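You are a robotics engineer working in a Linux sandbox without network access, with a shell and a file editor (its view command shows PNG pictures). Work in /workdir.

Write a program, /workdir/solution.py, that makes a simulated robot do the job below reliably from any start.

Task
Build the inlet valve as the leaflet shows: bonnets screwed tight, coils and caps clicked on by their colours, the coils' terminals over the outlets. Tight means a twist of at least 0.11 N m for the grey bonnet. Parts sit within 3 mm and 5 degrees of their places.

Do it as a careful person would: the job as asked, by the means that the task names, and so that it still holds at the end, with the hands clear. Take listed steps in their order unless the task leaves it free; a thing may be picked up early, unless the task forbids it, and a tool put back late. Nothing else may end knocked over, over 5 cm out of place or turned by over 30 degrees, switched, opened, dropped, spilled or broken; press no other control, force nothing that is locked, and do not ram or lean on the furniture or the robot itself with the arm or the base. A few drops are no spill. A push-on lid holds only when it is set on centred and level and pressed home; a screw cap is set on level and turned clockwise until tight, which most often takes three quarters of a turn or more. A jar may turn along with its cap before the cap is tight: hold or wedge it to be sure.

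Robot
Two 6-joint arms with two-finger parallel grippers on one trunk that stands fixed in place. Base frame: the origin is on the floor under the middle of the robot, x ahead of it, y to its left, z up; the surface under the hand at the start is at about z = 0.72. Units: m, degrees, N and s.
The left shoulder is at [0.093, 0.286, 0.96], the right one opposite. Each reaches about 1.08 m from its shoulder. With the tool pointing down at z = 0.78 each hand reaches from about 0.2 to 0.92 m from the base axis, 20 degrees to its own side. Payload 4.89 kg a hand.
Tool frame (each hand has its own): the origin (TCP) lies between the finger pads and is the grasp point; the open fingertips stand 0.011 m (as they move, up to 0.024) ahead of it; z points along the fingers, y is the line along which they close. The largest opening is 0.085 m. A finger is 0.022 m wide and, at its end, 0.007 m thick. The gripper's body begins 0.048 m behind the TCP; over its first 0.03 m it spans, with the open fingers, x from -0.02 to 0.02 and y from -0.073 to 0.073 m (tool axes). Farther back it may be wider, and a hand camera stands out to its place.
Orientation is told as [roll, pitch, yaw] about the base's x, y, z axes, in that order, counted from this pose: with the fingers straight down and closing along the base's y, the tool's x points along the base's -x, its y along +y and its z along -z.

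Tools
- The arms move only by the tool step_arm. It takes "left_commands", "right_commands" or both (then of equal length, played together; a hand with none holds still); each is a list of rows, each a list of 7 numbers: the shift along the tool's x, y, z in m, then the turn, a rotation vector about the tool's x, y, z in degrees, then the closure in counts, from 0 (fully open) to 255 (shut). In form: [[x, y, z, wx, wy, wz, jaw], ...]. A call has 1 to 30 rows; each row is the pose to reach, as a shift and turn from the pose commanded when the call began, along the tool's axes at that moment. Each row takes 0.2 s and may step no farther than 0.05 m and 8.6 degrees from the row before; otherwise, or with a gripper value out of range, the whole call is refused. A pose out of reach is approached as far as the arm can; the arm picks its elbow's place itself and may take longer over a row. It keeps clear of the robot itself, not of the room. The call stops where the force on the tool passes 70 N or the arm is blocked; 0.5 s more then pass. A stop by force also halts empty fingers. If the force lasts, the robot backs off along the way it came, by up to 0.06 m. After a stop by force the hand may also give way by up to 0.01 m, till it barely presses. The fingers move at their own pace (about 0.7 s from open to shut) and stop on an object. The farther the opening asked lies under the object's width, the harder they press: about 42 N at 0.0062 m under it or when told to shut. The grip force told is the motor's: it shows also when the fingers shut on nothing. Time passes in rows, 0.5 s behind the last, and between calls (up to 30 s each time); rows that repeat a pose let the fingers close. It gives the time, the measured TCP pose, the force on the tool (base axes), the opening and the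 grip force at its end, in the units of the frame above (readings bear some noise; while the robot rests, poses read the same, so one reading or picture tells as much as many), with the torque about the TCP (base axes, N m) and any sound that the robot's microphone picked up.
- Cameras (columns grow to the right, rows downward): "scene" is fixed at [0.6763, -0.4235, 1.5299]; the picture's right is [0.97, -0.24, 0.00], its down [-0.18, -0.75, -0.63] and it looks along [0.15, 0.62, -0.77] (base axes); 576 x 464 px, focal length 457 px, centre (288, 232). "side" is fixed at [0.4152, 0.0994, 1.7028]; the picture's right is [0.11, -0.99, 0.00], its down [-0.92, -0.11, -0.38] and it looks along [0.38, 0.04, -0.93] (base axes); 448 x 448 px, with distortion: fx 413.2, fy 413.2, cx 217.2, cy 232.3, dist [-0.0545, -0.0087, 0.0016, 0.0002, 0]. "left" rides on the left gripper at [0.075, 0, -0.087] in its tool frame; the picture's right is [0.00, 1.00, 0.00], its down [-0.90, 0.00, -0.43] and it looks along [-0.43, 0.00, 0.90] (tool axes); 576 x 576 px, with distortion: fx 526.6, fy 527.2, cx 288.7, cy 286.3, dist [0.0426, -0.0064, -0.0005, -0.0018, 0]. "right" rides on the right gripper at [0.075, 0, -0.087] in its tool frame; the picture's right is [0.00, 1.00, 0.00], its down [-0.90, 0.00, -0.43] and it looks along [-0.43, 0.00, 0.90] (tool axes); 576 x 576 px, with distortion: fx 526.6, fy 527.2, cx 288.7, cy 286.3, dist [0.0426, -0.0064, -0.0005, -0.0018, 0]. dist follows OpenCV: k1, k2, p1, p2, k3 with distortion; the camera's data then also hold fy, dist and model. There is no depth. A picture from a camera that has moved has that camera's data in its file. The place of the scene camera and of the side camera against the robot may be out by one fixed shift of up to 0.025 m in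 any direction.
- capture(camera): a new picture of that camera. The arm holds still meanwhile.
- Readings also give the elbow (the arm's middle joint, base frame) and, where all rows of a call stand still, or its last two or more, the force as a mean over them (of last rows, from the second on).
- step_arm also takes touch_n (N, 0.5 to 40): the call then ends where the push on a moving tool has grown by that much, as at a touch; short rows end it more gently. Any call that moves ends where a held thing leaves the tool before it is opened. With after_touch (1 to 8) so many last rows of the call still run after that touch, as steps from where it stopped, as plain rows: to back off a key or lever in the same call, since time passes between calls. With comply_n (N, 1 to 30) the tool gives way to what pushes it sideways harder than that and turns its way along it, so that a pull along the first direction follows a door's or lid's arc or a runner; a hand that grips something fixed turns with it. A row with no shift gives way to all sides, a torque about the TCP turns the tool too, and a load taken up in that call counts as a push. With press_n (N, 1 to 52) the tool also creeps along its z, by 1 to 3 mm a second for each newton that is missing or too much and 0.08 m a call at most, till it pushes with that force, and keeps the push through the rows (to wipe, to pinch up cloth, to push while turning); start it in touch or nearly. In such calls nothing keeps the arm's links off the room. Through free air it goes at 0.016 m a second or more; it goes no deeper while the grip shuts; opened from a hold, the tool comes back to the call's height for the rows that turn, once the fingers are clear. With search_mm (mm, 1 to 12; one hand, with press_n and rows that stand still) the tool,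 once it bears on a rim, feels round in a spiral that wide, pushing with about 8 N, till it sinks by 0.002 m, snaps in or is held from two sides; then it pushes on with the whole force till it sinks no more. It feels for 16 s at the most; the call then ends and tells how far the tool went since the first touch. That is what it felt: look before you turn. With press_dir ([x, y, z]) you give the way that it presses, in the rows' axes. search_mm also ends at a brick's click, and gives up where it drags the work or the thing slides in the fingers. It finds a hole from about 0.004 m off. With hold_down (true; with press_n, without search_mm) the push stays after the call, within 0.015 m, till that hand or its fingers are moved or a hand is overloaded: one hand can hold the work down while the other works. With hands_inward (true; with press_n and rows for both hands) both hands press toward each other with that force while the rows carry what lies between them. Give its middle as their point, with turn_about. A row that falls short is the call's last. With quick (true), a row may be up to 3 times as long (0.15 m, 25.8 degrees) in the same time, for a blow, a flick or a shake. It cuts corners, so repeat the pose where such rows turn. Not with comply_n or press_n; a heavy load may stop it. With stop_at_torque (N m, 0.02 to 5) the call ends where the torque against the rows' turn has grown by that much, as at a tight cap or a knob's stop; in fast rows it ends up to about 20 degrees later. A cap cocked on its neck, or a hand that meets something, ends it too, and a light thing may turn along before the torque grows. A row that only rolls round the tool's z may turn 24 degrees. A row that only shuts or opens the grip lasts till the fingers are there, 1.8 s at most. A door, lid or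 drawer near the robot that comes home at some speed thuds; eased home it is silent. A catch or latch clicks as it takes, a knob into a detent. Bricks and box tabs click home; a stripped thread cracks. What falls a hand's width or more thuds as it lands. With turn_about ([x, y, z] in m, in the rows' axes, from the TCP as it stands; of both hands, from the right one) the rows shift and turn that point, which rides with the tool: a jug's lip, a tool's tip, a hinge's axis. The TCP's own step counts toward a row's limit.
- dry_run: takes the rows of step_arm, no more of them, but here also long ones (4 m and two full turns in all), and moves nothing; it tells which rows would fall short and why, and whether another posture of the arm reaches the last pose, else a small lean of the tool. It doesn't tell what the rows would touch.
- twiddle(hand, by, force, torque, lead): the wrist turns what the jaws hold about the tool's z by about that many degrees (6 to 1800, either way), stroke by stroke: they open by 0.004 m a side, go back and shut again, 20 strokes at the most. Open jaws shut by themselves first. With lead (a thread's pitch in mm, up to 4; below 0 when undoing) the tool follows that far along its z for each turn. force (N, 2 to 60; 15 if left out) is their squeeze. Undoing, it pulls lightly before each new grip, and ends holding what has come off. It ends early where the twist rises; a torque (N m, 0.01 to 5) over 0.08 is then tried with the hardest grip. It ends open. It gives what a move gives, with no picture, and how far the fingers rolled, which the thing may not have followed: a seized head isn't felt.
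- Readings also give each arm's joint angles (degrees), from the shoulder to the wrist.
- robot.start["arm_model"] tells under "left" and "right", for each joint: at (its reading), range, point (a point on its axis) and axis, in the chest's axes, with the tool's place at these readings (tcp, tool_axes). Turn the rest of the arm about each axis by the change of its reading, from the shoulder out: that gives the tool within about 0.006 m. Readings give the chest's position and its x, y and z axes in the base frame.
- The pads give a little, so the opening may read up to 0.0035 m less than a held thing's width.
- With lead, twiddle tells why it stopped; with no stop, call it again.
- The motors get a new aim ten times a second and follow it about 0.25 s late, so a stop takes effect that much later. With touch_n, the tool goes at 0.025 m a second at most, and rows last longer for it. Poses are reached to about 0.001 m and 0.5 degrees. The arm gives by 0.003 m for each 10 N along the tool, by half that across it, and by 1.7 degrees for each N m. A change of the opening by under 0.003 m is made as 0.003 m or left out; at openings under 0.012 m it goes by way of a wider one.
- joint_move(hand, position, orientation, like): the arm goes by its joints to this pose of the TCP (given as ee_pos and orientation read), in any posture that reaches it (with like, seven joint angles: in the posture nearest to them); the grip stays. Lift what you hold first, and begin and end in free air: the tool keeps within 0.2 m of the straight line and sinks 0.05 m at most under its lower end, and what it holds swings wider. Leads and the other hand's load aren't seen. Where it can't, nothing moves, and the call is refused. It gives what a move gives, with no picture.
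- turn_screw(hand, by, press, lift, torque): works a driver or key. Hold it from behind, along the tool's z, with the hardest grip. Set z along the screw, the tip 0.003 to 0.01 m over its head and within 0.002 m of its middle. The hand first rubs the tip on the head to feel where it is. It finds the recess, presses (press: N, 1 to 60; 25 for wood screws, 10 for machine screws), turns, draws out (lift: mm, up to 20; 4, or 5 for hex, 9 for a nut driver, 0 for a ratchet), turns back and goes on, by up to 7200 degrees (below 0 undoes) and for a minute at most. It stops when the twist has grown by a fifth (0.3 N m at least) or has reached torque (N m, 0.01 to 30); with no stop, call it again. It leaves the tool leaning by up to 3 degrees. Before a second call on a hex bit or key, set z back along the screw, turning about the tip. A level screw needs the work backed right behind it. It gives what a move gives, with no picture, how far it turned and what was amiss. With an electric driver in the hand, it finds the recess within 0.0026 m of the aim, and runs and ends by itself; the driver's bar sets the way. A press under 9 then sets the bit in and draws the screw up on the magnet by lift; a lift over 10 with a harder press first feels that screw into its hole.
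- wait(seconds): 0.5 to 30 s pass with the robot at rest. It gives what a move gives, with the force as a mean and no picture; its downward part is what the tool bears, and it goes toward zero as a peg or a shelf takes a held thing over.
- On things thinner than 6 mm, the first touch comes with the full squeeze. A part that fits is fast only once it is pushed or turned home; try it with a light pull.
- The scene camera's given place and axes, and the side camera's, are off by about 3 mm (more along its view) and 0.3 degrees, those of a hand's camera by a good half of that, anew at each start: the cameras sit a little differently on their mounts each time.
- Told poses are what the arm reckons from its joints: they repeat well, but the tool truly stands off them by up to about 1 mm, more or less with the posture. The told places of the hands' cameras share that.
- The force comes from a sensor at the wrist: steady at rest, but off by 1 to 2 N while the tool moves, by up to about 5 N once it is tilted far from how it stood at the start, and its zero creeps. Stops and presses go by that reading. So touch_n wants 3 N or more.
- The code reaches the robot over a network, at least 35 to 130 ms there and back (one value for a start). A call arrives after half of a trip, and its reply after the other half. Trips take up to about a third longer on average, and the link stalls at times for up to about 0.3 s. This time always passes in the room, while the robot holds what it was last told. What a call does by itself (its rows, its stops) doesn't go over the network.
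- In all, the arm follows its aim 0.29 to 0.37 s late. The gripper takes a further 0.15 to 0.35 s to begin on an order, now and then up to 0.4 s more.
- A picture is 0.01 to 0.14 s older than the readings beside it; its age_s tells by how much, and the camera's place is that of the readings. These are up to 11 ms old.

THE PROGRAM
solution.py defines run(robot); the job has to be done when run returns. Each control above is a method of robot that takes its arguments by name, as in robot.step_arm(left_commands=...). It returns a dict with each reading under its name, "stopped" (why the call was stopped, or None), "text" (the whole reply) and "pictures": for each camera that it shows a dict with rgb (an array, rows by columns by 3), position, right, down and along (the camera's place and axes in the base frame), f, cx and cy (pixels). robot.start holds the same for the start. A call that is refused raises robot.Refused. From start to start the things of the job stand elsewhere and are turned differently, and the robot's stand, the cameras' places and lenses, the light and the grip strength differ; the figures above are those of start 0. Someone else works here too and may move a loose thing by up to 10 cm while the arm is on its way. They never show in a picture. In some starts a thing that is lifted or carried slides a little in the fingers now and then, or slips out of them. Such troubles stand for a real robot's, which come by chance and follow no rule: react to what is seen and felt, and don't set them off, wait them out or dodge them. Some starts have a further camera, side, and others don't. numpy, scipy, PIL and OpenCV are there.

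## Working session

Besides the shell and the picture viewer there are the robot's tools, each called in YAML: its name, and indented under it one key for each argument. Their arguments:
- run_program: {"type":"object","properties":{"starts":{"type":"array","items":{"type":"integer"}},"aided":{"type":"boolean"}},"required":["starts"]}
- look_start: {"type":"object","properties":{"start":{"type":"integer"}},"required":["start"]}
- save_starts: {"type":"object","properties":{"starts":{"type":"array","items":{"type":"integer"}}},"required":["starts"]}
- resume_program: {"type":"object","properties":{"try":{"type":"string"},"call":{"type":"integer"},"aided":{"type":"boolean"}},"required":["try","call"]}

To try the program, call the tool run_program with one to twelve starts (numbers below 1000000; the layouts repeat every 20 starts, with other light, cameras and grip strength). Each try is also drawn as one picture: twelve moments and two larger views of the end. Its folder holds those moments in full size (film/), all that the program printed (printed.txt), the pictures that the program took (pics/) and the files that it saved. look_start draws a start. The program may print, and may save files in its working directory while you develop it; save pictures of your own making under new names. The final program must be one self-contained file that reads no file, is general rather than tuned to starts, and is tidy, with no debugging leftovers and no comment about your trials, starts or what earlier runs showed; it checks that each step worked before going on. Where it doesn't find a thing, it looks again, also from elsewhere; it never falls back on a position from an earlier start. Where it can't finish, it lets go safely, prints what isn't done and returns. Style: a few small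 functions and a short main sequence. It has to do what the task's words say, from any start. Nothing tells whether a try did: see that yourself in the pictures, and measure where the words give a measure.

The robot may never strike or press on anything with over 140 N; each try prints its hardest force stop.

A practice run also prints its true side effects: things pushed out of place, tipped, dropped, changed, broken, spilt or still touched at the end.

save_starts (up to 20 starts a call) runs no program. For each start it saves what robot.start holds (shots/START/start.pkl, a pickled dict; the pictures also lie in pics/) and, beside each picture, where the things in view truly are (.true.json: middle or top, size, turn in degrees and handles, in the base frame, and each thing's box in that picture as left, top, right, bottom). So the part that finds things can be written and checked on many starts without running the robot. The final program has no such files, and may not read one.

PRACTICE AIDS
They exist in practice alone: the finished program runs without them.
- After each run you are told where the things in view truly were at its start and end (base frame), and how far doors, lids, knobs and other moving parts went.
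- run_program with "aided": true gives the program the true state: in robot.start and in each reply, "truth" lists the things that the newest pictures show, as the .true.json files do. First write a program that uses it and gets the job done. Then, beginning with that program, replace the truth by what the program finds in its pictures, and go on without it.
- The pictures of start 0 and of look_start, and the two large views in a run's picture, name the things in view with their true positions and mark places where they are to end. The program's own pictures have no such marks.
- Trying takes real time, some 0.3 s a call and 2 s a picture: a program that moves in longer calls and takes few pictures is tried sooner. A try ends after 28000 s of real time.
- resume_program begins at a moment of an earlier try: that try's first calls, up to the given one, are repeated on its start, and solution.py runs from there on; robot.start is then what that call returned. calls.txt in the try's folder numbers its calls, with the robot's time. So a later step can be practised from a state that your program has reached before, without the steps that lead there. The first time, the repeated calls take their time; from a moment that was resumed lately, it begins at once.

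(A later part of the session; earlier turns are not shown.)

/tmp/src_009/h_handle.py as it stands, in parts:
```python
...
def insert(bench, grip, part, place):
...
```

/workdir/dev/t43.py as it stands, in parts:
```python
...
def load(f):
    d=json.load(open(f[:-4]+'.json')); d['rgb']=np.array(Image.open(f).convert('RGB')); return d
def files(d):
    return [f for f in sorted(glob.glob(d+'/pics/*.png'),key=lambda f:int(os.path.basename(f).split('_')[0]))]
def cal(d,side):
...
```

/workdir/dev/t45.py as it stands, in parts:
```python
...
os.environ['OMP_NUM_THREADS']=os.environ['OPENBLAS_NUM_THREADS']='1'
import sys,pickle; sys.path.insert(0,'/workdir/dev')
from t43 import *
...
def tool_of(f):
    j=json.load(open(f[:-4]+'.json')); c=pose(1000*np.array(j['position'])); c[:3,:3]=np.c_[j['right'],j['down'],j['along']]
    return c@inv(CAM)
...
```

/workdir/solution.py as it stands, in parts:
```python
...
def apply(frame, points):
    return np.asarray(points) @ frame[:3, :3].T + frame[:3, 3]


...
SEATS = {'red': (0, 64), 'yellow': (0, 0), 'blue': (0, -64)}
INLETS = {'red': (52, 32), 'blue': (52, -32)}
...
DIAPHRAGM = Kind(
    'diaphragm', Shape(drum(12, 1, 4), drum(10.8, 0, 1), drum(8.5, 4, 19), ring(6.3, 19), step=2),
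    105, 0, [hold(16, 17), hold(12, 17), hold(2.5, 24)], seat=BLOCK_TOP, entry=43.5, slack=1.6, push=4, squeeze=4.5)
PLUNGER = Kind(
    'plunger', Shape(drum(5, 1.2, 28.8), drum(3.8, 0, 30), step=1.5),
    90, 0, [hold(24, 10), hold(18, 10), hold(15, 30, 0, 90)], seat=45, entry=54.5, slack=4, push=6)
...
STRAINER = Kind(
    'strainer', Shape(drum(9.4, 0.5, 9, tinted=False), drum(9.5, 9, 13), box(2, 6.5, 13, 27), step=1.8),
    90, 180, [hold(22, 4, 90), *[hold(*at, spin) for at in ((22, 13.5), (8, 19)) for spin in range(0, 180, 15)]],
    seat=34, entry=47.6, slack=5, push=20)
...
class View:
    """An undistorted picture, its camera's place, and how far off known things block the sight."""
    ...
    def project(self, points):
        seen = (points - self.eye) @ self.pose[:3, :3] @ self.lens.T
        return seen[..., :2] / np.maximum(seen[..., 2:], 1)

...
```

run_program:
  starts: [168,169,170,171,172,173,174,175,176,177,178,179]

```text
start 168: the program ran to its end; ended at 1263 s after 435 calls; force stops 0; side effects: none; picture: runs/030_start168/film.png
truly, at the start (base frame, m): black diaphragm middle [0.69, 0.045, 0.729], turned -68.0 degrees; steel plunger middle [0.787, 0.021, 0.743], turned 5.0 degrees; black diaphragm middle [0.796, 0.248, 0.73], turned 8.0 degrees; steel plunger middle [0.669, 0.114, 0.735], turned 140.0 degrees; black diaphragm middle [0.783, 0.306, 0.729], turned -19.0 degrees; steel plunger middle [0.609, 0.218, 0.735], turned 11.0 degrees; orange inlet strainer middle [0.748, -0.393, 0.741], turned -60.0 degrees; orange inlet strainer middle [0.668, -0.097, 0.733], turned 27.0 degrees; grey bonnet middle [0.947, -0.017, 0.742], turned 177.0 degrees; red coil middle [0.891, -0.382, 0.741], turned -90.0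 degrees; grey bonnet middle [0.888, 0.112, 0.754], turned -90.0 degrees; yellow coil middle [0.929, -0.188, 0.741], turned 78.0 degrees; grey bonnet middle [0.854, 0.23, 0.738], turned -177.0 degrees; blue coil middle [0.958, -0.319, 0.741], turned 68.0 degrees; red inlet cap middle [0.709, -0.341, 0.738], turned -95.0 degrees; blue inlet cap middle [0.771, -0.237, 0.742], turned 26.0 degrees
truly, at the end (base frame, m): black diaphragm middle [0.791, -0.037, 0.765], turned 51.0 degrees; steel plunger middle [0.792, -0.101, 0.78], turned -114.0 degrees; black diaphragm middle [0.791, -0.164, 0.765], turned -109.0 degrees; black diaphragm middle [0.791, -0.1, 0.765], turned 78.0 degrees; steel plunger middle [0.791, -0.164, 0.78], turned 11.0 degrees; orange inlet strainer middle [0.843, -0.133, 0.767], turned -90.0 degrees; orange inlet strainer middle [0.843, -0.069, 0.767], turned -90.0 degrees; grey bonnet middle [0.791, -0.1, 0.782], turned -139.0 degrees; red coil middle [0.784, -0.036, 0.793], turned -90.0 degrees; grey bonnet middle [0.791, -0.036, 0.782], turned 21.0 degrees; yellow coil middle [0.784, -0.1, 0.793], turned -90.0 degrees; grey bonnet middle [0.791, -0.164, 0.782], turned 50.0 degrees; blue coil middle [0.784, -0.164, 0.793], turned -90.0 degrees; red inlet cap middle [0.843, -0.068, 0.772], turned 85.0 degrees; blue inlet cap middle [0.843, -0.132, 0.772], turned 161.0 degrees

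start 169: the program ran to its end; ended at 1180 s after 427 calls; force stops 0; side effects: none; picture: runs/030_start169/film.png
truly, at the start (base frame, m): black diaphragm middle [0.662, 0.08, 0.737], turned 37.0 degrees; steel plunger middle [0.714, 0.108, 0.743], turned -90.0 degrees; black diaphragm middle [0.746, 0.249, 0.737], turned 70.0 degrees; steel plunger middle [0.626, 0.286, 0.735], turned -159.0 degrees; black diaphragm middle [0.803, 0.211, 0.737], turned 73.0 degrees; steel plunger middle [0.669, 0.255, 0.743], turned -153.0 degrees; orange inlet strainer middle [0.557, -0.243, 0.733], turned -69.0 degrees; orange inlet strainer middle [0.572, -0.178, 0.733], turned 171.0 degrees; grey bonnet middle [0.871, 0.135, 0.742], turned 110.0 degrees; red coil middle [0.791, -0.332, 0.741], turned -90.0 degrees; grey bonnet middle [0.788, 0.162, 0.754], turned -90.0 degrees; yellow coil middle [0.857, -0.111, 0.741], turned 57.0 degrees; grey bonnet middle [0.728, 0.351, 0.734], turned -170.0 degrees; blue coil middle [0.823, -0.269, 0.741], turned 103.0 degrees; red inlet cap middle [0.695, -0.316, 0.742], turned 116.0 degrees; blue inlet cap middle [0.678, -0.199, 0.742], turned -124.0 degrees
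truly, at the end (base frame, m): black diaphragm middle [0.691, -0.049, 0.765], turned 83.0 degrees; steel plunger middle [0.692, 0.014, 0.78], turned 120.0 degrees; black diaphragm middle [0.691, 0.014, 0.765], turned 159.0 degrees; steel plunger middle [0.692, -0.114, 0.78], turned -69.0 degrees; black diaphragm middle [0.692, -0.114, 0.765], turned -179.0 degrees; steel plunger middle [0.691, -0.049, 0.78], turned -48.0 degrees; orange inlet strainer middle [0.743, -0.081, 0.767], turned -90.0 degrees; orange inlet strainer middle [0.743, -0.018, 0.767], turned 90.0 degrees; grey bonnet middle [0.691, -0.049, 0.782], turned -10.0 degrees; red coil middle [0.684, 0.015, 0.793], turned -90.0 degrees; grey bonnet middle [0.691, 0.015, 0.782], turned 126.0 degrees; yellow coil middle [0.684, -0.049, 0.793], turned -90.0 degrees; grey bonnet middle [0.691, -0.113, 0.782], turned -54.0 degrees; blue coil middle [0.684, -0.113, 0.793], turned -90.0 degrees; red inlet cap middle [0.743, -0.017, 0.772], turned -110.0 degrees; blue inlet cap middle [0.743, -0.081, 0.772], turned -3.0 degrees

start 170: the program ran to its end; ended at 1516 s after 545 calls; force stops 0; side effects: none; picture: runs/030_start170/film.png
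truly, at the start (base frame, m): black diaphragm middle [0.632, 0.084, 0.729], turned -7.0 degrees; steel plunger middle [0.764, 0.208, 0.743], turned -90.0 degrees; black diaphragm middle [0.592, 0.387, 0.729], turned -96.0 degrees; steel plunger middle [0.728, 0.3, 0.743], turned 165.0 degrees; black diaphragm middle [0.687, 0.371, 0.737], turned -144.0 degrees; steel plunger middle [0.628, 0.292, 0.735], turned 29.0 degrees; orange inlet strainer middle [0.653, -0.248, 0.729], turned -88.0 degrees; orange inlet strainer middle [0.627, -0.073, 0.733], turned -57.0 degrees; grey bonnet middle [0.9, 0.202, 0.742], turned -65.0 degrees; red coil middle [0.841, -0.232, 0.741], turned -90.0 degrees; grey bonnet middle [0.838, 0.262, 0.754], turned -90.0 degrees; yellow coil middle [0.904, -0.074, 0.741], turned 159.0 degrees; grey bonnet middle [0.826, 0.352, 0.742], turned 115.0 degrees; blue coil middle [0.841, -0.162, 0.741], turned -90.0 degrees; red inlet cap middle [0.782, -0.211, 0.742], turned 177.0 degrees; blue inlet cap middle [0.693, -0.102, 0.742], turned -128.0 degrees
truly, at the end (base frame, m): black diaphragm middle [0.741, -0.014, 0.765], turned -133.0 degrees; steel plunger middle [0.741, -0.014, 0.78], turned 31.0 degrees; black diaphragm middle [0.741, 0.114, 0.765], turned 12.0 degrees; steel plunger middle [0.742, 0.05, 0.78], turned -147.0 degrees; black diaphragm middle [0.741, 0.05, 0.765], turned -44.0 degrees; steel plunger middle [0.74, 0.114, 0.78], turned 89.0 degrees; orange inlet strainer middle [0.793, 0.018, 0.767], turned -90.0 degrees; orange inlet strainer middle [0.793, 0.082, 0.767], turned -90.0 degrees; grey bonnet middle [0.741, -0.014, 0.782], turned -162.0 degrees; red coil middle [0.734, 0.114, 0.793], turned -90.0 degrees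; grey bonnet middle [0.741, 0.114, 0.782], turned 35.0 degrees; yellow coil middle [0.734, 0.05, 0.793], turned -90.0 degrees; grey bonnet middle [0.741, 0.05, 0.782], turned -52.0 degrees; blue coil middle [0.734, -0.014, 0.793], turned -89.0 degrees; red inlet cap middle [0.793, 0.082, 0.772], turned 72.0 degrees; blue inlet cap middle [0.793, 0.018, 0.772], turned 128.0 degrees
steel plunger: it slipped out
grey bonnet: it slipped out

start 171: the program ran to its end; ended at 1162 s after 421 calls; force stops 0; side effects: none; picture: runs/030_start171/film.png
truly, at the start (base frame, m): black diaphragm middle [0.714, 0.107, 0.734], turned -104.0 degrees; steel plunger middle [0.664, 0.095, 0.735], turned -64.0 degrees; black diaphragm middle [0.773, 0.258, 0.737], turned 91.0 degrees; steel plunger middle [0.663, 0.142, 0.735], turned -173.0 degrees; black diaphragm middle [0.846, 0.342, 0.729], turned 29.0 degrees; steel plunger middle [0.74, 0.159, 0.743], turned -132.0 degrees; orange inlet strainer middle [0.82, -0.376, 0.741], turned -128.0 degrees; orange inlet strainer middle [0.904, -0.408, 0.733], turned -57.0 degrees; grey bonnet middle [0.945, 0.088, 0.742], turned -118.0 degrees; red coil middle [0.891, -0.332, 0.741], turned -90.0 degrees; grey bonnet middle [0.888, 0.162, 0.754], turned -90.0 degrees; yellow coil middle [0.924, -0.075, 0.741], turned -97.0 degrees; grey bonnet middle [0.781, 0.327, 0.734], turned 29.0 degrees; blue coil middle [0.891, -0.262, 0.741], turned -90.0 degrees; red inlet cap middle [0.794, -0.302, 0.742], turned 58.0 degrees; blue inlet cap middle [0.706, -0.209, 0.738], turned 29.0 degrees
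truly, at the end (base frame, m): black diaphragm middle [0.792, -0.115, 0.765], turned -93.0 degrees; steel plunger middle [0.791, -0.05, 0.78], turned 41.0 degrees; black diaphragm middle [0.792, 0.013, 0.765], turned -159.0 degrees; steel plunger middle [0.791, 0.013, 0.78], turned 67.0 degrees; black diaphragm middle [0.791, -0.051, 0.765], turned -122.0 degrees; steel plunger middle [0.792, -0.114, 0.78], turned -133.0 degrees; orange inlet strainer middle [0.843, -0.019, 0.767], turned 90.0 degrees; orange inlet strainer middle [0.843, -0.083, 0.767], turned -90.0 degrees; grey bonnet middle [0.791, -0.05, 0.782], turned -55.0 degrees; red coil middle [0.784, 0.013, 0.793], turned -90.0 degrees; grey bonnet middle [0.791, 0.014, 0.782], turned 159.0 degrees; yellow coil middle [0.784, -0.05, 0.793], turned -91.0 degrees; grey bonnet middle [0.791, -0.114, 0.782], turned -57.0 degrees; blue coil middle [0.784, -0.114, 0.793], turned -90.0 degrees; red inlet cap middle [0.843, -0.019, 0.772], turned -167.0 degrees; blue inlet cap middle [0.843, -0.083, 0.772], turned -139.0 degrees

start 172: the program ran to its end; ended at 1444 s after 531 calls; force stops 0; side effects: none; picture: runs/030_start172/film.png
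truly, at the start (base frame, m): black diaphragm middle [0.663, 0.153, 0.733], turned 32.0 degrees; steel plunger middle [0.606, 0.034, 0.735], turned -5.0 degrees; black diaphragm middle [0.715, 0.371, 0.729], turned 63.0 degrees; steel plunger middle [0.66, 0.201, 0.735], turned 160.0 degrees; black diaphragm middle [0.676, 0.274, 0.737], turned -36.0 degrees; steel plunger middle [0.525, 0.271, 0.735], turned -95.0 degrees; orange inlet strainer middle [0.785, -0.318, 0.741], turned -175.0 degrees; orange inlet strainer middle [0.647, -0.141, 0.729], turned -92.0 degrees; grey bonnet middle [0.899, 0.12, 0.742], turned 53.0 degrees; red coil middle [0.841, -0.282, 0.741], turned -90.0 degrees; grey bonnet middle [0.838, 0.212, 0.754], turned -90.0 degrees; yellow coil middle [0.87, -0.088, 0.741], turned -170.0 degrees; grey bonnet middle [0.839, 0.359, 0.734], turned -106.0 degrees; blue coil middle [0.841, -0.212, 0.741], turned -90.0 degrees; red inlet cap middle [0.714, -0.259, 0.742], turned -177.0 degrees; blue inlet cap middle [0.611, -0.134, 0.734], turned 91.0 degrees
truly, at the end (base frame, m): black diaphragm middle [0.741, -0.065, 0.765], turned 31.0 degrees; black diaphragm middle [0.742, 0.063, 0.765], turned -73.0 degrees; steel plunger middle [0.742, -0.001, 0.78], turned 37.0 degrees; black diaphragm middle [0.741, -0.001, 0.765], turned 177.0 degrees; steel plunger middle [0.741, -0.065, 0.78], turned 115.0 degrees; orange inlet strainer middle [0.794, 0.031, 0.767], turned 90.0 degrees; orange inlet strainer middle [0.793, -0.032, 0.767], turned -90.0 degrees; grey bonnet middle [0.741, -0.001, 0.782], turned -172.0 degrees; red coil middle [0.734, 0.063, 0.793], turned -90.0 degrees; grey bonnet middle [0.741, 0.063, 0.782], turned 157.0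 degrees; yellow coil middle [0.734, -0.001, 0.793], turned -90.0 degrees; grey bonnet middle [0.741, -0.065, 0.782], turned -174.0 degrees; blue coil middle [0.734, -0.065, 0.793], turned -90.0 degrees; red inlet cap middle [0.793, 0.031, 0.772], turned 78.0 degrees; blue inlet cap middle [0.793, -0.033, 0.772], turned -28.0 degrees; yellow t-shirt middle [0.816, -0.482, 0.752], its own corners (two of the hem, then the upper outer ends) [[0.82, -0.561, 0.721], [0.812, -0.489, 0.721], [0.914, -0.433, 0.721], [0.739, -0.537, 0.721]], the middle of its top edge [0.838, -0.398, 0.725], 20% lying open
orange strainer: it slipped out
blue coil: it slipped out

start 173: the program ran to its end; ended at 1327 s after 464 calls; force stops 0; side effects: none; picture: runs/030_start173/film.png
truly, at the start (base frame, m): black diaphragm middle [0.618, 0.123, 0.729], turned 67.0 degrees; steel plunger middle [0.698, 0.149, 0.743], turned -166.0 degrees; black diaphragm middle [0.621, 0.249, 0.729], turned -67.0 degrees; steel plunger middle [0.716, 0.309, 0.743], turned -60.0 degrees; black diaphragm middle [0.699, 0.39, 0.729], turned 108.0 degrees; steel plunger middle [0.754, 0.297, 0.743], turned -36.0 degrees; orange inlet strainer middle [0.754, -0.309, 0.741], turned 19.0 degrees; orange inlet strainer middle [0.608, -0.178, 0.733], turned -77.0 degrees; grey bonnet middle [0.832, 0.14, 0.754], turned -90.0 degrees; red coil middle [0.841, -0.282, 0.741], turned -90.0 degrees; grey bonnet middle [0.807, 0.26, 0.742], turned -2.0 degrees; yellow coil middle [0.879, -0.121, 0.741], turned -145.0 degrees; grey bonnet middle [0.802, 0.372, 0.734], turned -88.0 degrees; blue coil middle [0.841, -0.212, 0.741], turned -90.0 degrees; red inlet cap middle [0.648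, -0.265, 0.736], turned 92.0 degrees; blue inlet cap middle [0.698, -0.194, 0.742], turned 13.0 degrees
truly, at the end (base frame, m): black diaphragm middle [0.742, 0.064, 0.765], turned 153.0 degrees; steel plunger middle [0.742, 0.064, 0.78], turned 58.0 degrees; black diaphragm middle [0.741, 0.0, 0.765], turned 149.0 degrees; steel plunger middle [0.742, -0.063, 0.78], turned 150.0 degrees; black diaphragm middle [0.742, -0.064, 0.765], turned -58.0 degrees; steel plunger middle [0.741, 0.0, 0.78], turned 174.0 degrees; orange inlet strainer middle [0.794, -0.031, 0.767], turned -90.0 degrees; orange inlet strainer middle [0.793, 0.032, 0.767], turned -90.0 degrees; grey bonnet middle [0.741, 0.064, 0.782], turned 157.0 degrees; red coil middle [0.734, 0.064, 0.793], turned -90.0 degrees; grey bonnet middle [0.741, -0.064, 0.782], turned -69.0 degrees; yellow coil middle [0.734, 0.0, 0.793], turned -90.0 degrees; grey bonnet middle [0.741, 0.0, 0.782], turned -68.0 degrees; blue coil middle [0.734, -0.064, 0.793], turned -90.0 degrees; red inlet cap middle [0.793, 0.032, 0.772], turned 87.0 degrees; blue inlet cap middle [0.793, -0.032, 0.772], turned 133.0 degrees
black diaphragm: it has moved

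start 174: the program ran to its end; ended at 1565 s after 557 calls; force stops 0; side effects: none; picture: runs/030_start174/film.png
truly, at the start (base frame, m): black diaphragm middle [0.69, 0.183, 0.729], turned -32.0 degrees; steel plunger middle [0.764, 0.241, 0.743], turned -134.0 degrees; black diaphragm middle [0.848, 0.369, 0.737], turned 142.0 degrees; steel plunger middle [0.612, 0.302, 0.735], turned 2.0 degrees; black diaphragm middle [0.687, 0.449, 0.729], turned 68.0 degrees; steel plunger middle [0.744, 0.347, 0.743], turned -70.0 degrees; orange inlet strainer middle [0.674, 0.037, 0.733], turned 76.0 degrees; orange inlet strainer middle [0.567, -0.083, 0.733], turned -52.0 degrees; grey bonnet middle [0.939, 0.236, 0.742], turned -3.0 degrees; red coil middle [0.891, -0.182, 0.741], turned -90.0 degrees; grey bonnet middle [0.888, 0.312, 0.754], turned -90.0 degrees; yellow coil middle [0.941, 0.057, 0.741], turned 155.0 degrees; grey bonnet middle [0.853, 0.444, 0.738], turned -144.0 degrees; blue coil middle [0.935, -0.115, 0.741], turned -161.0 degrees; red inlet cap middle [0.767, -0.159, 0.742], turned -171.0 degrees; blue inlet cap middle [0.706, -0.055, 0.738], turned 133.0 degrees
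truly, at the end (base frame, m): black diaphragm middle [0.791, 0.164, 0.765], turned -136.0 degrees; steel plunger middle [0.791, 0.164, 0.78], turned -29.0 degrees; black diaphragm middle [0.791, 0.036, 0.765], turned -120.0 degrees; steel plunger middle [0.792, 0.1, 0.78], turned 107.0 degrees; steel plunger middle [0.791, 0.036, 0.78], turned 155.0 degrees; orange inlet strainer middle [0.843, 0.067, 0.767], turned 90.0 degrees; orange inlet strainer middle [0.844, 0.131, 0.767], turned -90.0 degrees; grey bonnet middle [0.791, 0.1, 0.782], turned -159.0 degrees; red coil middle [0.784, 0.164, 0.793], turned -90.0 degrees; grey bonnet middle [0.791, 0.164, 0.782], turned 21.0 degrees; yellow coil middle [0.784, 0.1, 0.793], turned -90.0 degrees; grey bonnet middle [0.791, 0.036, 0.782], turned -70.0 degrees; blue coil middle [0.784, 0.036, 0.793], turned -90.0 degrees; red inlet cap middle [0.843, 0.132, 0.772], turned 40.0 degrees; blue inlet cap middle [0.843, 0.068, 0.772], turned 134.0 degrees
black diaphragm: it slipped out

start 175: the program ran to its end; ended at 1330 s after 480 calls; force stops 0; side effects: none; picture: runs/030_start175/film.png
truly, at the start (base frame, m): black diaphragm middle [0.689, 0.259, 0.737], turned 167.0 degrees; steel plunger middle [0.619, 0.211, 0.735], turned -32.0 degrees; black diaphragm middle [0.58, 0.317, 0.729], turned -65.0 degrees; steel plunger middle [0.843, 0.439, 0.735], turned -68.0 degrees; black diaphragm middle [0.597, 0.407, 0.729], turned 155.0 degrees; steel plunger middle [0.667, 0.435, 0.735], turned -12.0 degrees; orange inlet strainer middle [0.771, -0.182, 0.741], turned -70.0 degrees; orange inlet strainer middle [0.716, -0.252, 0.733], turned -57.0 degrees; grey bonnet middle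 [0.893, 0.252, 0.742], turned -28.0 degrees; red coil middle [0.828, -0.234, 0.74], turned -94.0 degrees; grey bonnet middle [0.838, 0.312, 0.754], turned -90.0 degrees; yellow coil middle [0.883, 0.01, 0.741], turned -32.0 degrees; grey bonnet middle [0.748, 0.411, 0.742], turned -64.0 degrees; blue coil middle [0.841, -0.112, 0.741], turned -90.0 degrees; red inlet cap middle [0.676, -0.095, 0.742], turned 70.0 degrees; blue inlet cap middle [0.716, -0.035, 0.742], turned 176.0 degrees
truly, at the end (base frame, m): black diaphragm middle [0.742, 0.101, 0.765], turned 30.0 degrees; steel plunger middle [0.742, 0.164, 0.78], turned -156.0 degrees; black diaphragm middle [0.741, 0.037, 0.765], turned 163.0 degrees; steel plunger middle [0.741, 0.037, 0.78], turned 7.0 degrees; black diaphragm middle [0.741, 0.164, 0.765], turned 5.0 degrees; orange inlet strainer middle [0.793, 0.132, 0.767], turned -90.0 degrees; orange inlet strainer middle [0.793, 0.068, 0.767], turned -90.0 degrees; grey bonnet middle [0.741, 0.037, 0.782], turned 171.0 degrees; red coil middle [0.734, 0.165, 0.793], turned -90.0 degrees; grey bonnet middle [0.741, 0.165, 0.782], turned 137.0 degrees; yellow coil middle [0.734, 0.101, 0.793], turned -90.0 degrees; grey bonnet middle [0.741, 0.101, 0.782], turned -166.0 degrees; blue coil middle [0.734, 0.037, 0.793], turned -91.0 degrees; red inlet cap middle [0.793, 0.132, 0.772], turned 134.0 degrees; blue inlet cap middle [0.793, 0.068, 0.772], turned -48.0 degrees
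blue coil: it slipped out

start 176: the program ran to its end; ended at 1444 s after 535 calls; force stops 0; side effects: none; picture: runs/030_start176/film.png
truly, at the start (base frame, m): black diaphragm middle [0.664, 0.086, 0.737], turned 28.0 degrees; steel plunger middle [0.613, 0.108, 0.735], turned -152.0 degrees; black diaphragm middle [0.672, 0.182, 0.737], turned -135.0 degrees; steel plunger middle [0.604, 0.224, 0.725], turned -80.0 degrees; black diaphragm middle [0.569, 0.247, 0.729], turned -132.0 degrees; steel plunger middle [0.79, 0.215, 0.743], turned -54.0 degrees; orange inlet strainer middle [0.646, -0.34, 0.741], turned 56.0 degrees; orange inlet strainer middle [0.653, -0.407, 0.733], turned 58.0 degrees; grey bonnet middle [0.854, 0.065, 0.742], turned -81.0 degrees; red coil middle [0.794, -0.389, 0.739], turned -124.0 degrees; grey bonnet middle [0.788, 0.162, 0.754], turned -90.0 degrees; yellow coil middle [0.791, -0.192, 0.741], turned -90.0 degrees; grey bonnet middle [0.737, 0.279, 0.738], turned 27.0 degrees; blue coil middle [0.791, -0.262, 0.741], turned -90.0 degrees; red inlet cap middle [0.646, -0.292, 0.742], turned -96.0 degrees; blue inlet cap middle [0.567, -0.277, 0.734], turned 15.0 degrees
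truly, at the end (base frame, m): black diaphragm middle [0.691, -0.113, 0.765], turned 97.0 degrees; steel plunger middle [0.691, -0.049, 0.78], turned -46.0 degrees; black diaphragm middle [0.691, -0.049, 0.765], turned 88.0 degrees; steel plunger middle [0.691, -0.113, 0.78], turned 125.0 degrees; black diaphragm middle [0.691, 0.015, 0.765], turned -67.0 degrees; steel plunger middle [0.691, 0.015, 0.78], turned 36.0 degrees; orange inlet strainer middle [0.742, -0.081, 0.767], turned -90.0 degrees; grey bonnet middle [0.691, -0.113, 0.782], turned -171.0 degrees; red coil middle [0.684, 0.015, 0.793], turned -90.0 degrees; grey bonnet middle [0.691, 0.015, 0.782], turned 140.0 degrees; yellow coil middle [0.684, -0.049, 0.793], turned -90.0 degrees; grey bonnet middle [0.691, -0.049, 0.782], turned -172.0 degrees; blue coil middle [0.684, -0.113, 0.793], turned -90.0 degrees; red inlet cap middle [0.743, -0.017, 0.772], turned 68.0 degrees; blue inlet cap middle [0.743, -0.081, 0.772], turned -90.0 degrees; yellow t-shirt middle [0.766, -0.532, 0.752], its own corners (two of the hem, then the upper outer ends) [[0.77, -0.611, 0.721], [0.762, -0.539, 0.721], [0.864, -0.483, 0.721], [0.689, -0.587, 0.721]], the middle of its top edge [0.789, -0.448, 0.725], 20% lying open
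blue coil: it slipped out
blue coil: it slipped out

start 177: the program ran to its end; ended at 1203 s after 419 calls; force stops 0; side effects: none; picture: runs/030_start177/film.png
truly, at the start (base frame, m): black diaphragm middle [0.618, 0.139, 0.729], turned -151.0 degrees; steel plunger middle [0.663, 0.196, 0.735], turned 10.0 degrees; black diaphragm middle [0.778, 0.431, 0.729], turned 100.0 degrees; steel plunger middle [0.678, 0.286, 0.743], turned -171.0 degrees; black diaphragm middle [0.655, 0.413, 0.729], turned 167.0 degrees; steel plunger middle [0.614, 0.285, 0.735], turned 150.0 degrees; orange inlet strainer middle [0.627, -0.178, 0.733], turned 144.0 degrees; orange inlet strainer middle [0.594, -0.271, 0.733], turned -71.0 degrees; grey bonnet middle [0.885, 0.066, 0.742], turned 54.0 degrees; red coil middle [0.817, -0.259, 0.741], turned -52.0 degrees; grey bonnet middle [0.838, 0.262, 0.754], turned -90.0 degrees; yellow coil middle [0.902, -0.072, 0.741], turned 41.0 degrees; grey bonnet middle [0.832, 0.334, 0.754], turned -90.0 degrees; blue coil middle [0.841, -0.162, 0.741], turned -90.0 degrees; red inlet cap middle [0.611, -0.082, 0.734], turned -110.0 degrees; blue inlet cap middle [0.725, -0.085, 0.742], turned 174.0 degrees
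truly, at the end (base frame, m): black diaphragm middle [0.742, 0.115, 0.765], turned 74.0 degrees; steel plunger middle [0.741, -0.014, 0.78], turned -141.0 degrees; black diaphragm middle [0.741, -0.014, 0.765], turned -174.0 degrees; steel plunger middle [0.742, 0.05, 0.78], turned -67.0 degrees; black diaphragm middle [0.742, 0.05, 0.765], turned -87.0 degrees; steel plunger middle [0.742, 0.115, 0.78], turned -91.0 degrees; orange inlet strainer middle [0.793, 0.019, 0.767], turned 90.0 degrees; orange inlet strainer middle [0.794, 0.082, 0.767], turned -91.0 degrees; grey bonnet middle [0.74, -0.013, 0.782], turned -132.0 degrees; red coil middle [0.735, 0.115, 0.793], turned -90.0 degrees; grey bonnet middle [0.741, 0.051, 0.782], turned 20.0 degrees; yellow coil middle [0.734, 0.051, 0.793], turned -90.0 degrees; grey bonnet middle [0.742, 0.115, 0.782], turned 139.0 degrees; blue coil middle [0.733, -0.013, 0.793], turned -91.0 degrees; red inlet cap middle [0.793, 0.082, 0.772], turned 144.0 degrees; blue inlet cap middle [0.793, 0.018, 0.772], turned -66.0 degrees

start 178: the program ran to its end; ended at 1226 s after 454 calls; force stops 0; side effects: none; picture: runs/030_start178/film.png
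truly, at the start (base frame, m): black diaphragm middle [0.764, 0.133, 0.737], turned 17.0 degrees; steel plunger middle [0.652, 0.128, 0.735], turned -18.0 degrees; black diaphragm middle [0.756, 0.188, 0.737], turned -44.0 degrees; steel plunger middle [0.895, 0.366, 0.735], turned 2.0 degrees; black diaphragm middle [0.669, 0.359, 0.729], turned 130.0 degrees; steel plunger middle [0.737, 0.286, 0.743], turned 99.0 degrees; orange inlet strainer middle [0.695, -0.211, 0.729], turned 84.0 degrees; orange inlet strainer middle [0.597, -0.204, 0.733], turned -111.0 degrees; grey bonnet middle [0.939, 0.083, 0.742], turned 139.0 degrees; red coil middle [0.877, -0.337, 0.74], turned 161.0 degrees; grey bonnet middle [0.888, 0.212, 0.754], turned -90.0 degrees; yellow coil middle [0.891, -0.142, 0.741], turned -90.0 degrees; grey bonnet middle [0.819, 0.307, 0.742], turned -40.0 degrees; blue coil middle [0.958, -0.19, 0.741], turned -112.0 degrees; red inlet cap middle [0.791, -0.273, 0.742], turned 149.0 degrees; blue inlet cap middle [0.758, -0.134, 0.742], turned 69.0 degrees
truly, at the end (base frame, m): black diaphragm middle [0.792, -0.064, 0.765], turned -101.0 degrees; steel plunger middle [0.791, 0.063, 0.78], turned -153.0 degrees; black diaphragm middle [0.791, 0.0, 0.765], turned -177.0 degrees; steel plunger middle [0.792, 0.0, 0.78], turned -150.0 degrees; black diaphragm middle [0.791, 0.064, 0.765], turned -5.0 degrees; steel plunger middle [0.792, -0.064, 0.78], turned -50.0 degrees; orange inlet strainer middle [0.843, -0.032, 0.767], turned -90.0 degrees; orange inlet strainer middle [0.843, 0.032, 0.767], turned -89.0 degrees; grey bonnet middle [0.791, -0.064, 0.782], turned -119.0 degrees; red coil middle [0.784, 0.064, 0.793], turned -89.0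 degrees; grey bonnet middle [0.791, 0.064, 0.782], turned 22.0 degrees; yellow coil middle [0.784, 0.0, 0.793], turned -89.0 degrees; grey bonnet middle [0.791, 0.0, 0.782], turned 167.0 degrees; blue coil middle [0.784, -0.064, 0.793], turned -90.0 degrees; red inlet cap middle [0.843, 0.032, 0.772], turned -76.0 degrees; blue inlet cap middle [0.843, -0.032, 0.772], turned -171.0 degrees

start 179: the program ran to its end; ended at 1619 s after 613 calls; force stops 0; side effects: none; picture: runs/030_start179/film.png
truly, at the start (base frame, m): black diaphragm middle [0.723, 0.128, 0.737], turned 21.0 degrees; steel plunger middle [0.624, 0.123, 0.735], turned 11.0 degrees; black diaphragm middle [0.551, 0.255, 0.729], turned -67.0 degrees; steel plunger middle [0.751, 0.293, 0.743], turned 137.0 degrees; black diaphragm middle [0.834, 0.383, 0.729], turned -148.0 degrees; steel plunger middle [0.611, 0.214, 0.735], turned 100.0 degrees; orange inlet strainer middle [0.652, -0.294, 0.729], turned -82.0 degrees; orange inlet strainer middle [0.648, 0.015, 0.733], turned 114.0 degrees; grey bonnet middle [0.889, 0.05, 0.742], turned 167.0 degrees; red coil middle [0.819, -0.346, 0.738], turned -77.0 degrees; grey bonnet middle [0.838, 0.212, 0.754], turned -90.0 degrees; yellow coil middle [0.877, -0.123, 0.741], turned 156.0 degrees; grey bonnet middle [0.853, 0.31, 0.742], turned -146.0 degrees; blue coil middle [0.894, -0.209, 0.741], turned 142.0 degrees; red inlet cap middle [0.689, -0.222, 0.742], turned 28.0 degrees; blue inlet cap middle [0.623, -0.083, 0.734], turned 77.0 degrees
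truly, at the end (base frame, m): black diaphragm middle [0.741, -0.064, 0.765], turned 82.0 degrees; steel plunger middle [0.742, 0.0, 0.78], turned 131.0 degrees; black diaphragm middle [0.741, 0.065, 0.765], turned 39.0 degrees; steel plunger middle [0.741, 0.065, 0.78], turned -13.0 degrees; black diaphragm middle [0.741, 0.0, 0.765], turned -133.0 degrees; steel plunger middle [0.741, -0.063, 0.78], turned -156.0 degrees; orange inlet strainer middle [0.793, -0.032, 0.767], turned 90.0 degrees; orange inlet strainer middle [0.793, 0.032, 0.767], turned 90.0 degrees; grey bonnet middle [0.741, 0.0, 0.782], turned -69.0 degrees; red coil middle [0.734, 0.064, 0.793], turned -90.0 degrees; grey bonnet middle [0.741, -0.064, 0.782], turned 20.0 degrees; yellow coil middle [0.734, 0.0, 0.793], turned -90.0 degrees; grey bonnet middle [0.741, 0.064, 0.782], turned -54.0 degrees; blue coil middle [0.734, -0.064, 0.793], turned -90.0 degrees; red inlet cap middle [0.793, 0.032, 0.772], turned -79.0 degrees; blue inlet cap middle [0.793, -0.032, 0.772], turned -46.0 degrees
black diaphragm: it slipped out
black diaphragm: it slipped out
black diaphragm: it slipped out
```

```bash
cd /workdir && cat > dev/t50.py <<'E'
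import sys; sys.path.insert(0,'/workdir/dev')
from t45 import *
ims=[]
for s,k,at in ((168,PLUNGER,SEATS['red']),(172,PLUNGER,SEATS['red']),(174,DIAPHRAGM,SEATS['yellow']),(175,PLUNGER,SEATS['yellow']),(176,STRAINER,INLETS['red'])):
    d=f'/workdir/runs/030_start{s}'; valve=cal(d,'left')[0]
    F=[f for f in files(d) if not os.path.basename(f).startswith('000_')][20:]
    c=apply(valve,(*at,k.seat+k.shape.height))
    f=[f for f in F if norm(apply(tool_of(f),(0,0,75))-c)<5][-1]
    im=cv2.resize(cv2.imread(f),(480,480),interpolation=cv2.INTER_AREA)
    q=View(load(f)).project(c-(0,0,8))*480/576; cv2.circle(im,tuple(q.astype(int).tolist()),62,(255,0,255),1)
    cv2.putText(im,f'{s} {k.name} {os.path.basename(f)}',(4,18),0,0.6,(255,0,255),2); ims.append(im)
ims.append(cv2.resize(cv2.imread('/workdir/runs/030_start179/film.png')[600:,120:520],(480,480)))
cv2.imwrite('/workdir/v/m7.png',np.vstack([np.hstack(ims[:3]),np.hstack(ims[3:])]))
E
python3 dev/t50.py; for d in runs/030_start*; do echo $d $(grep -c twiddle $d/calls.txt) twiddles, $(grep -c slipped $d/printed.txt) slips, $(grep -c Stopped $d/printed.txt) stops; done; cmp solution.py runs/030_start179/solution.py && echo same
```

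```text
runs/030_start168 5 twiddles, 0 slips, 0 stops
runs/030_start169 6 twiddles, 0 slips, 0 stops
runs/030_start170 6 twiddles, 2 slips, 0 stops
runs/030_start171 5 twiddles, 0 slips, 0 stops
runs/030_start172 6 twiddles, 2 slips, 0 stops
runs/030_start173 6 twiddles, 0 slips, 0 stops
runs/030_start174 6 twiddles, 1 slips, 0 stops
runs/030_start175 6 twiddles, 1 slips, 0 stops
runs/030_start176 6 twiddles, 2 slips, 0 stops
runs/030_start177 6 twiddles, 0 slips, 0 stops
runs/030_start178 6 twiddles, 0 slips, 0 stops
runs/030_start179 6 twiddles, 3 slips, 0 stops
same
```

View /workdir/v/m7.png

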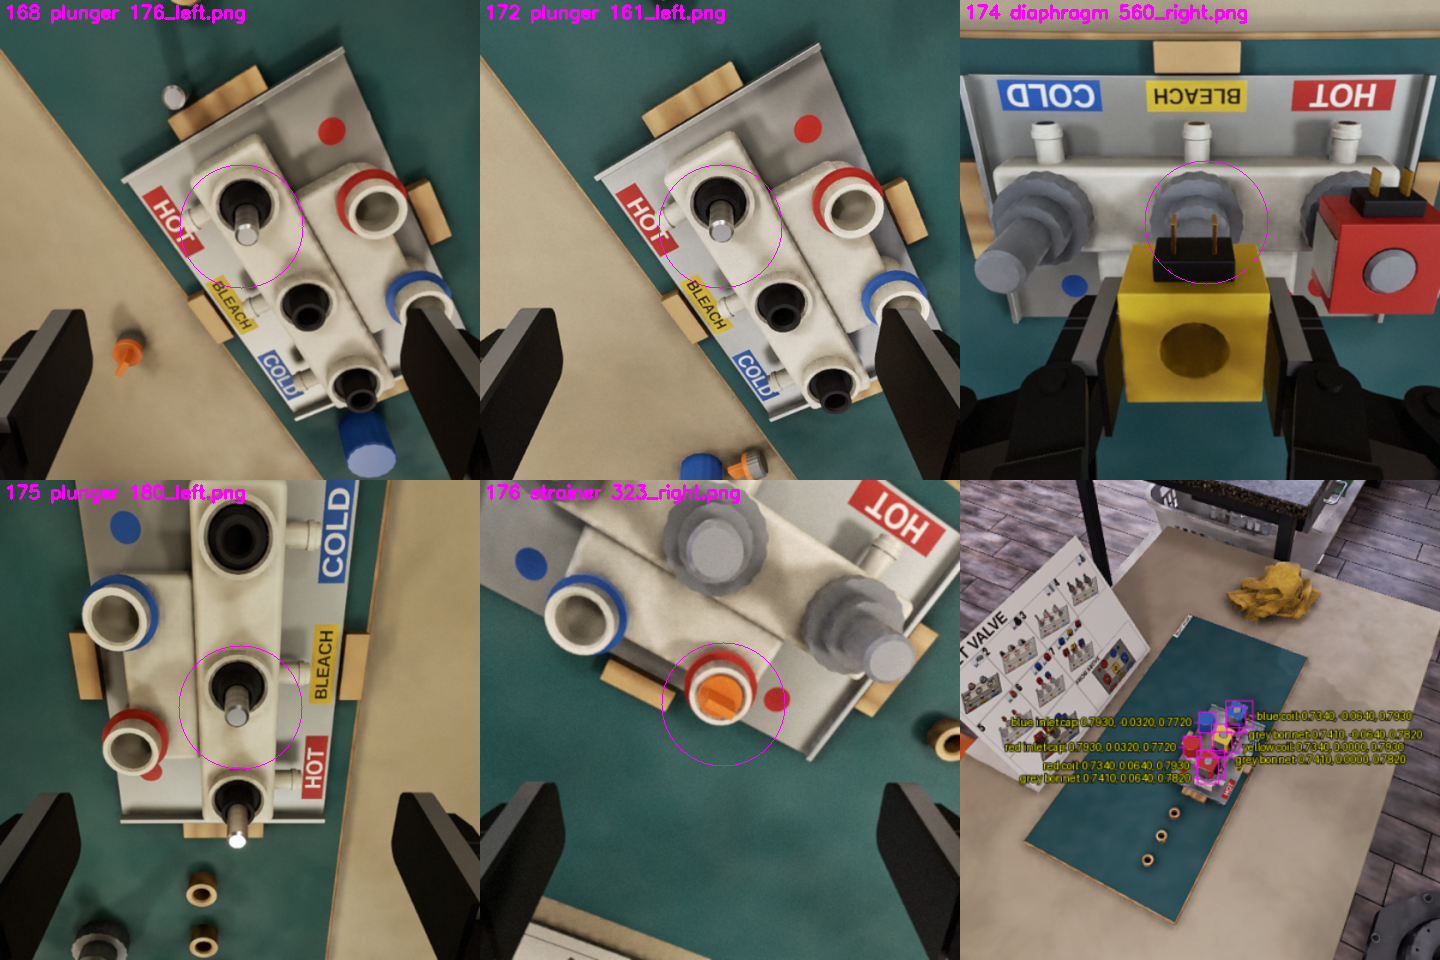

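```bash
cd /workdir && cat > dev/t51.py <<'E'
import sys; sys.path.insert(0,'/workdir/dev')
from t45 import *
d='/workdir/runs/030_start174'; valve=cal(d,'left')[0]; ims=[]
F=[f for f in files(d) if not os.path.basename(f).startswith('000_')][20:]
for k,at in ((DIAPHRAGM,SEATS['yellow']),(PLUNGER,SEATS['red']),(PLUNGER,SEATS['yellow'])):
    c=apply(valve,(*at,k.seat+k.shape.height))
    f=[f for f in F if norm(apply(tool_of(f),(0,0,75))-c)<4][0]
    im=cv2.resize(cv2.imread(f),(420,420),interpolation=cv2.INTER_AREA); cv2.putText(im,os.path.basename(f),(4,18),0,0.6,(255,0,255),2); ims.append(im)
cv2.imwrite('/workdir/v/m8.png',np.hstack(ims))
E
python3 dev/t51.py; cmp solution.py dev/keep/solution_029.py && echo final-in-place
```

```text
final-in-place
```

View /workdir/v/m8.png

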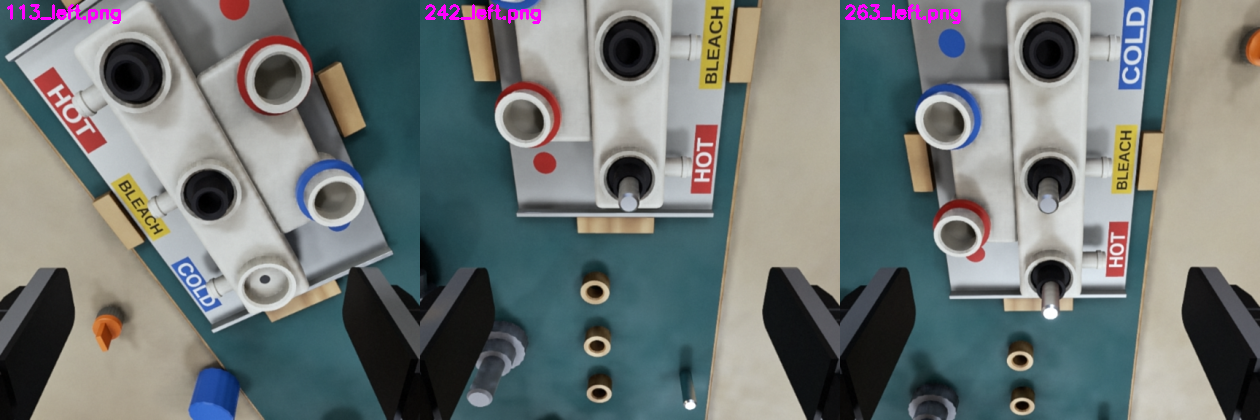

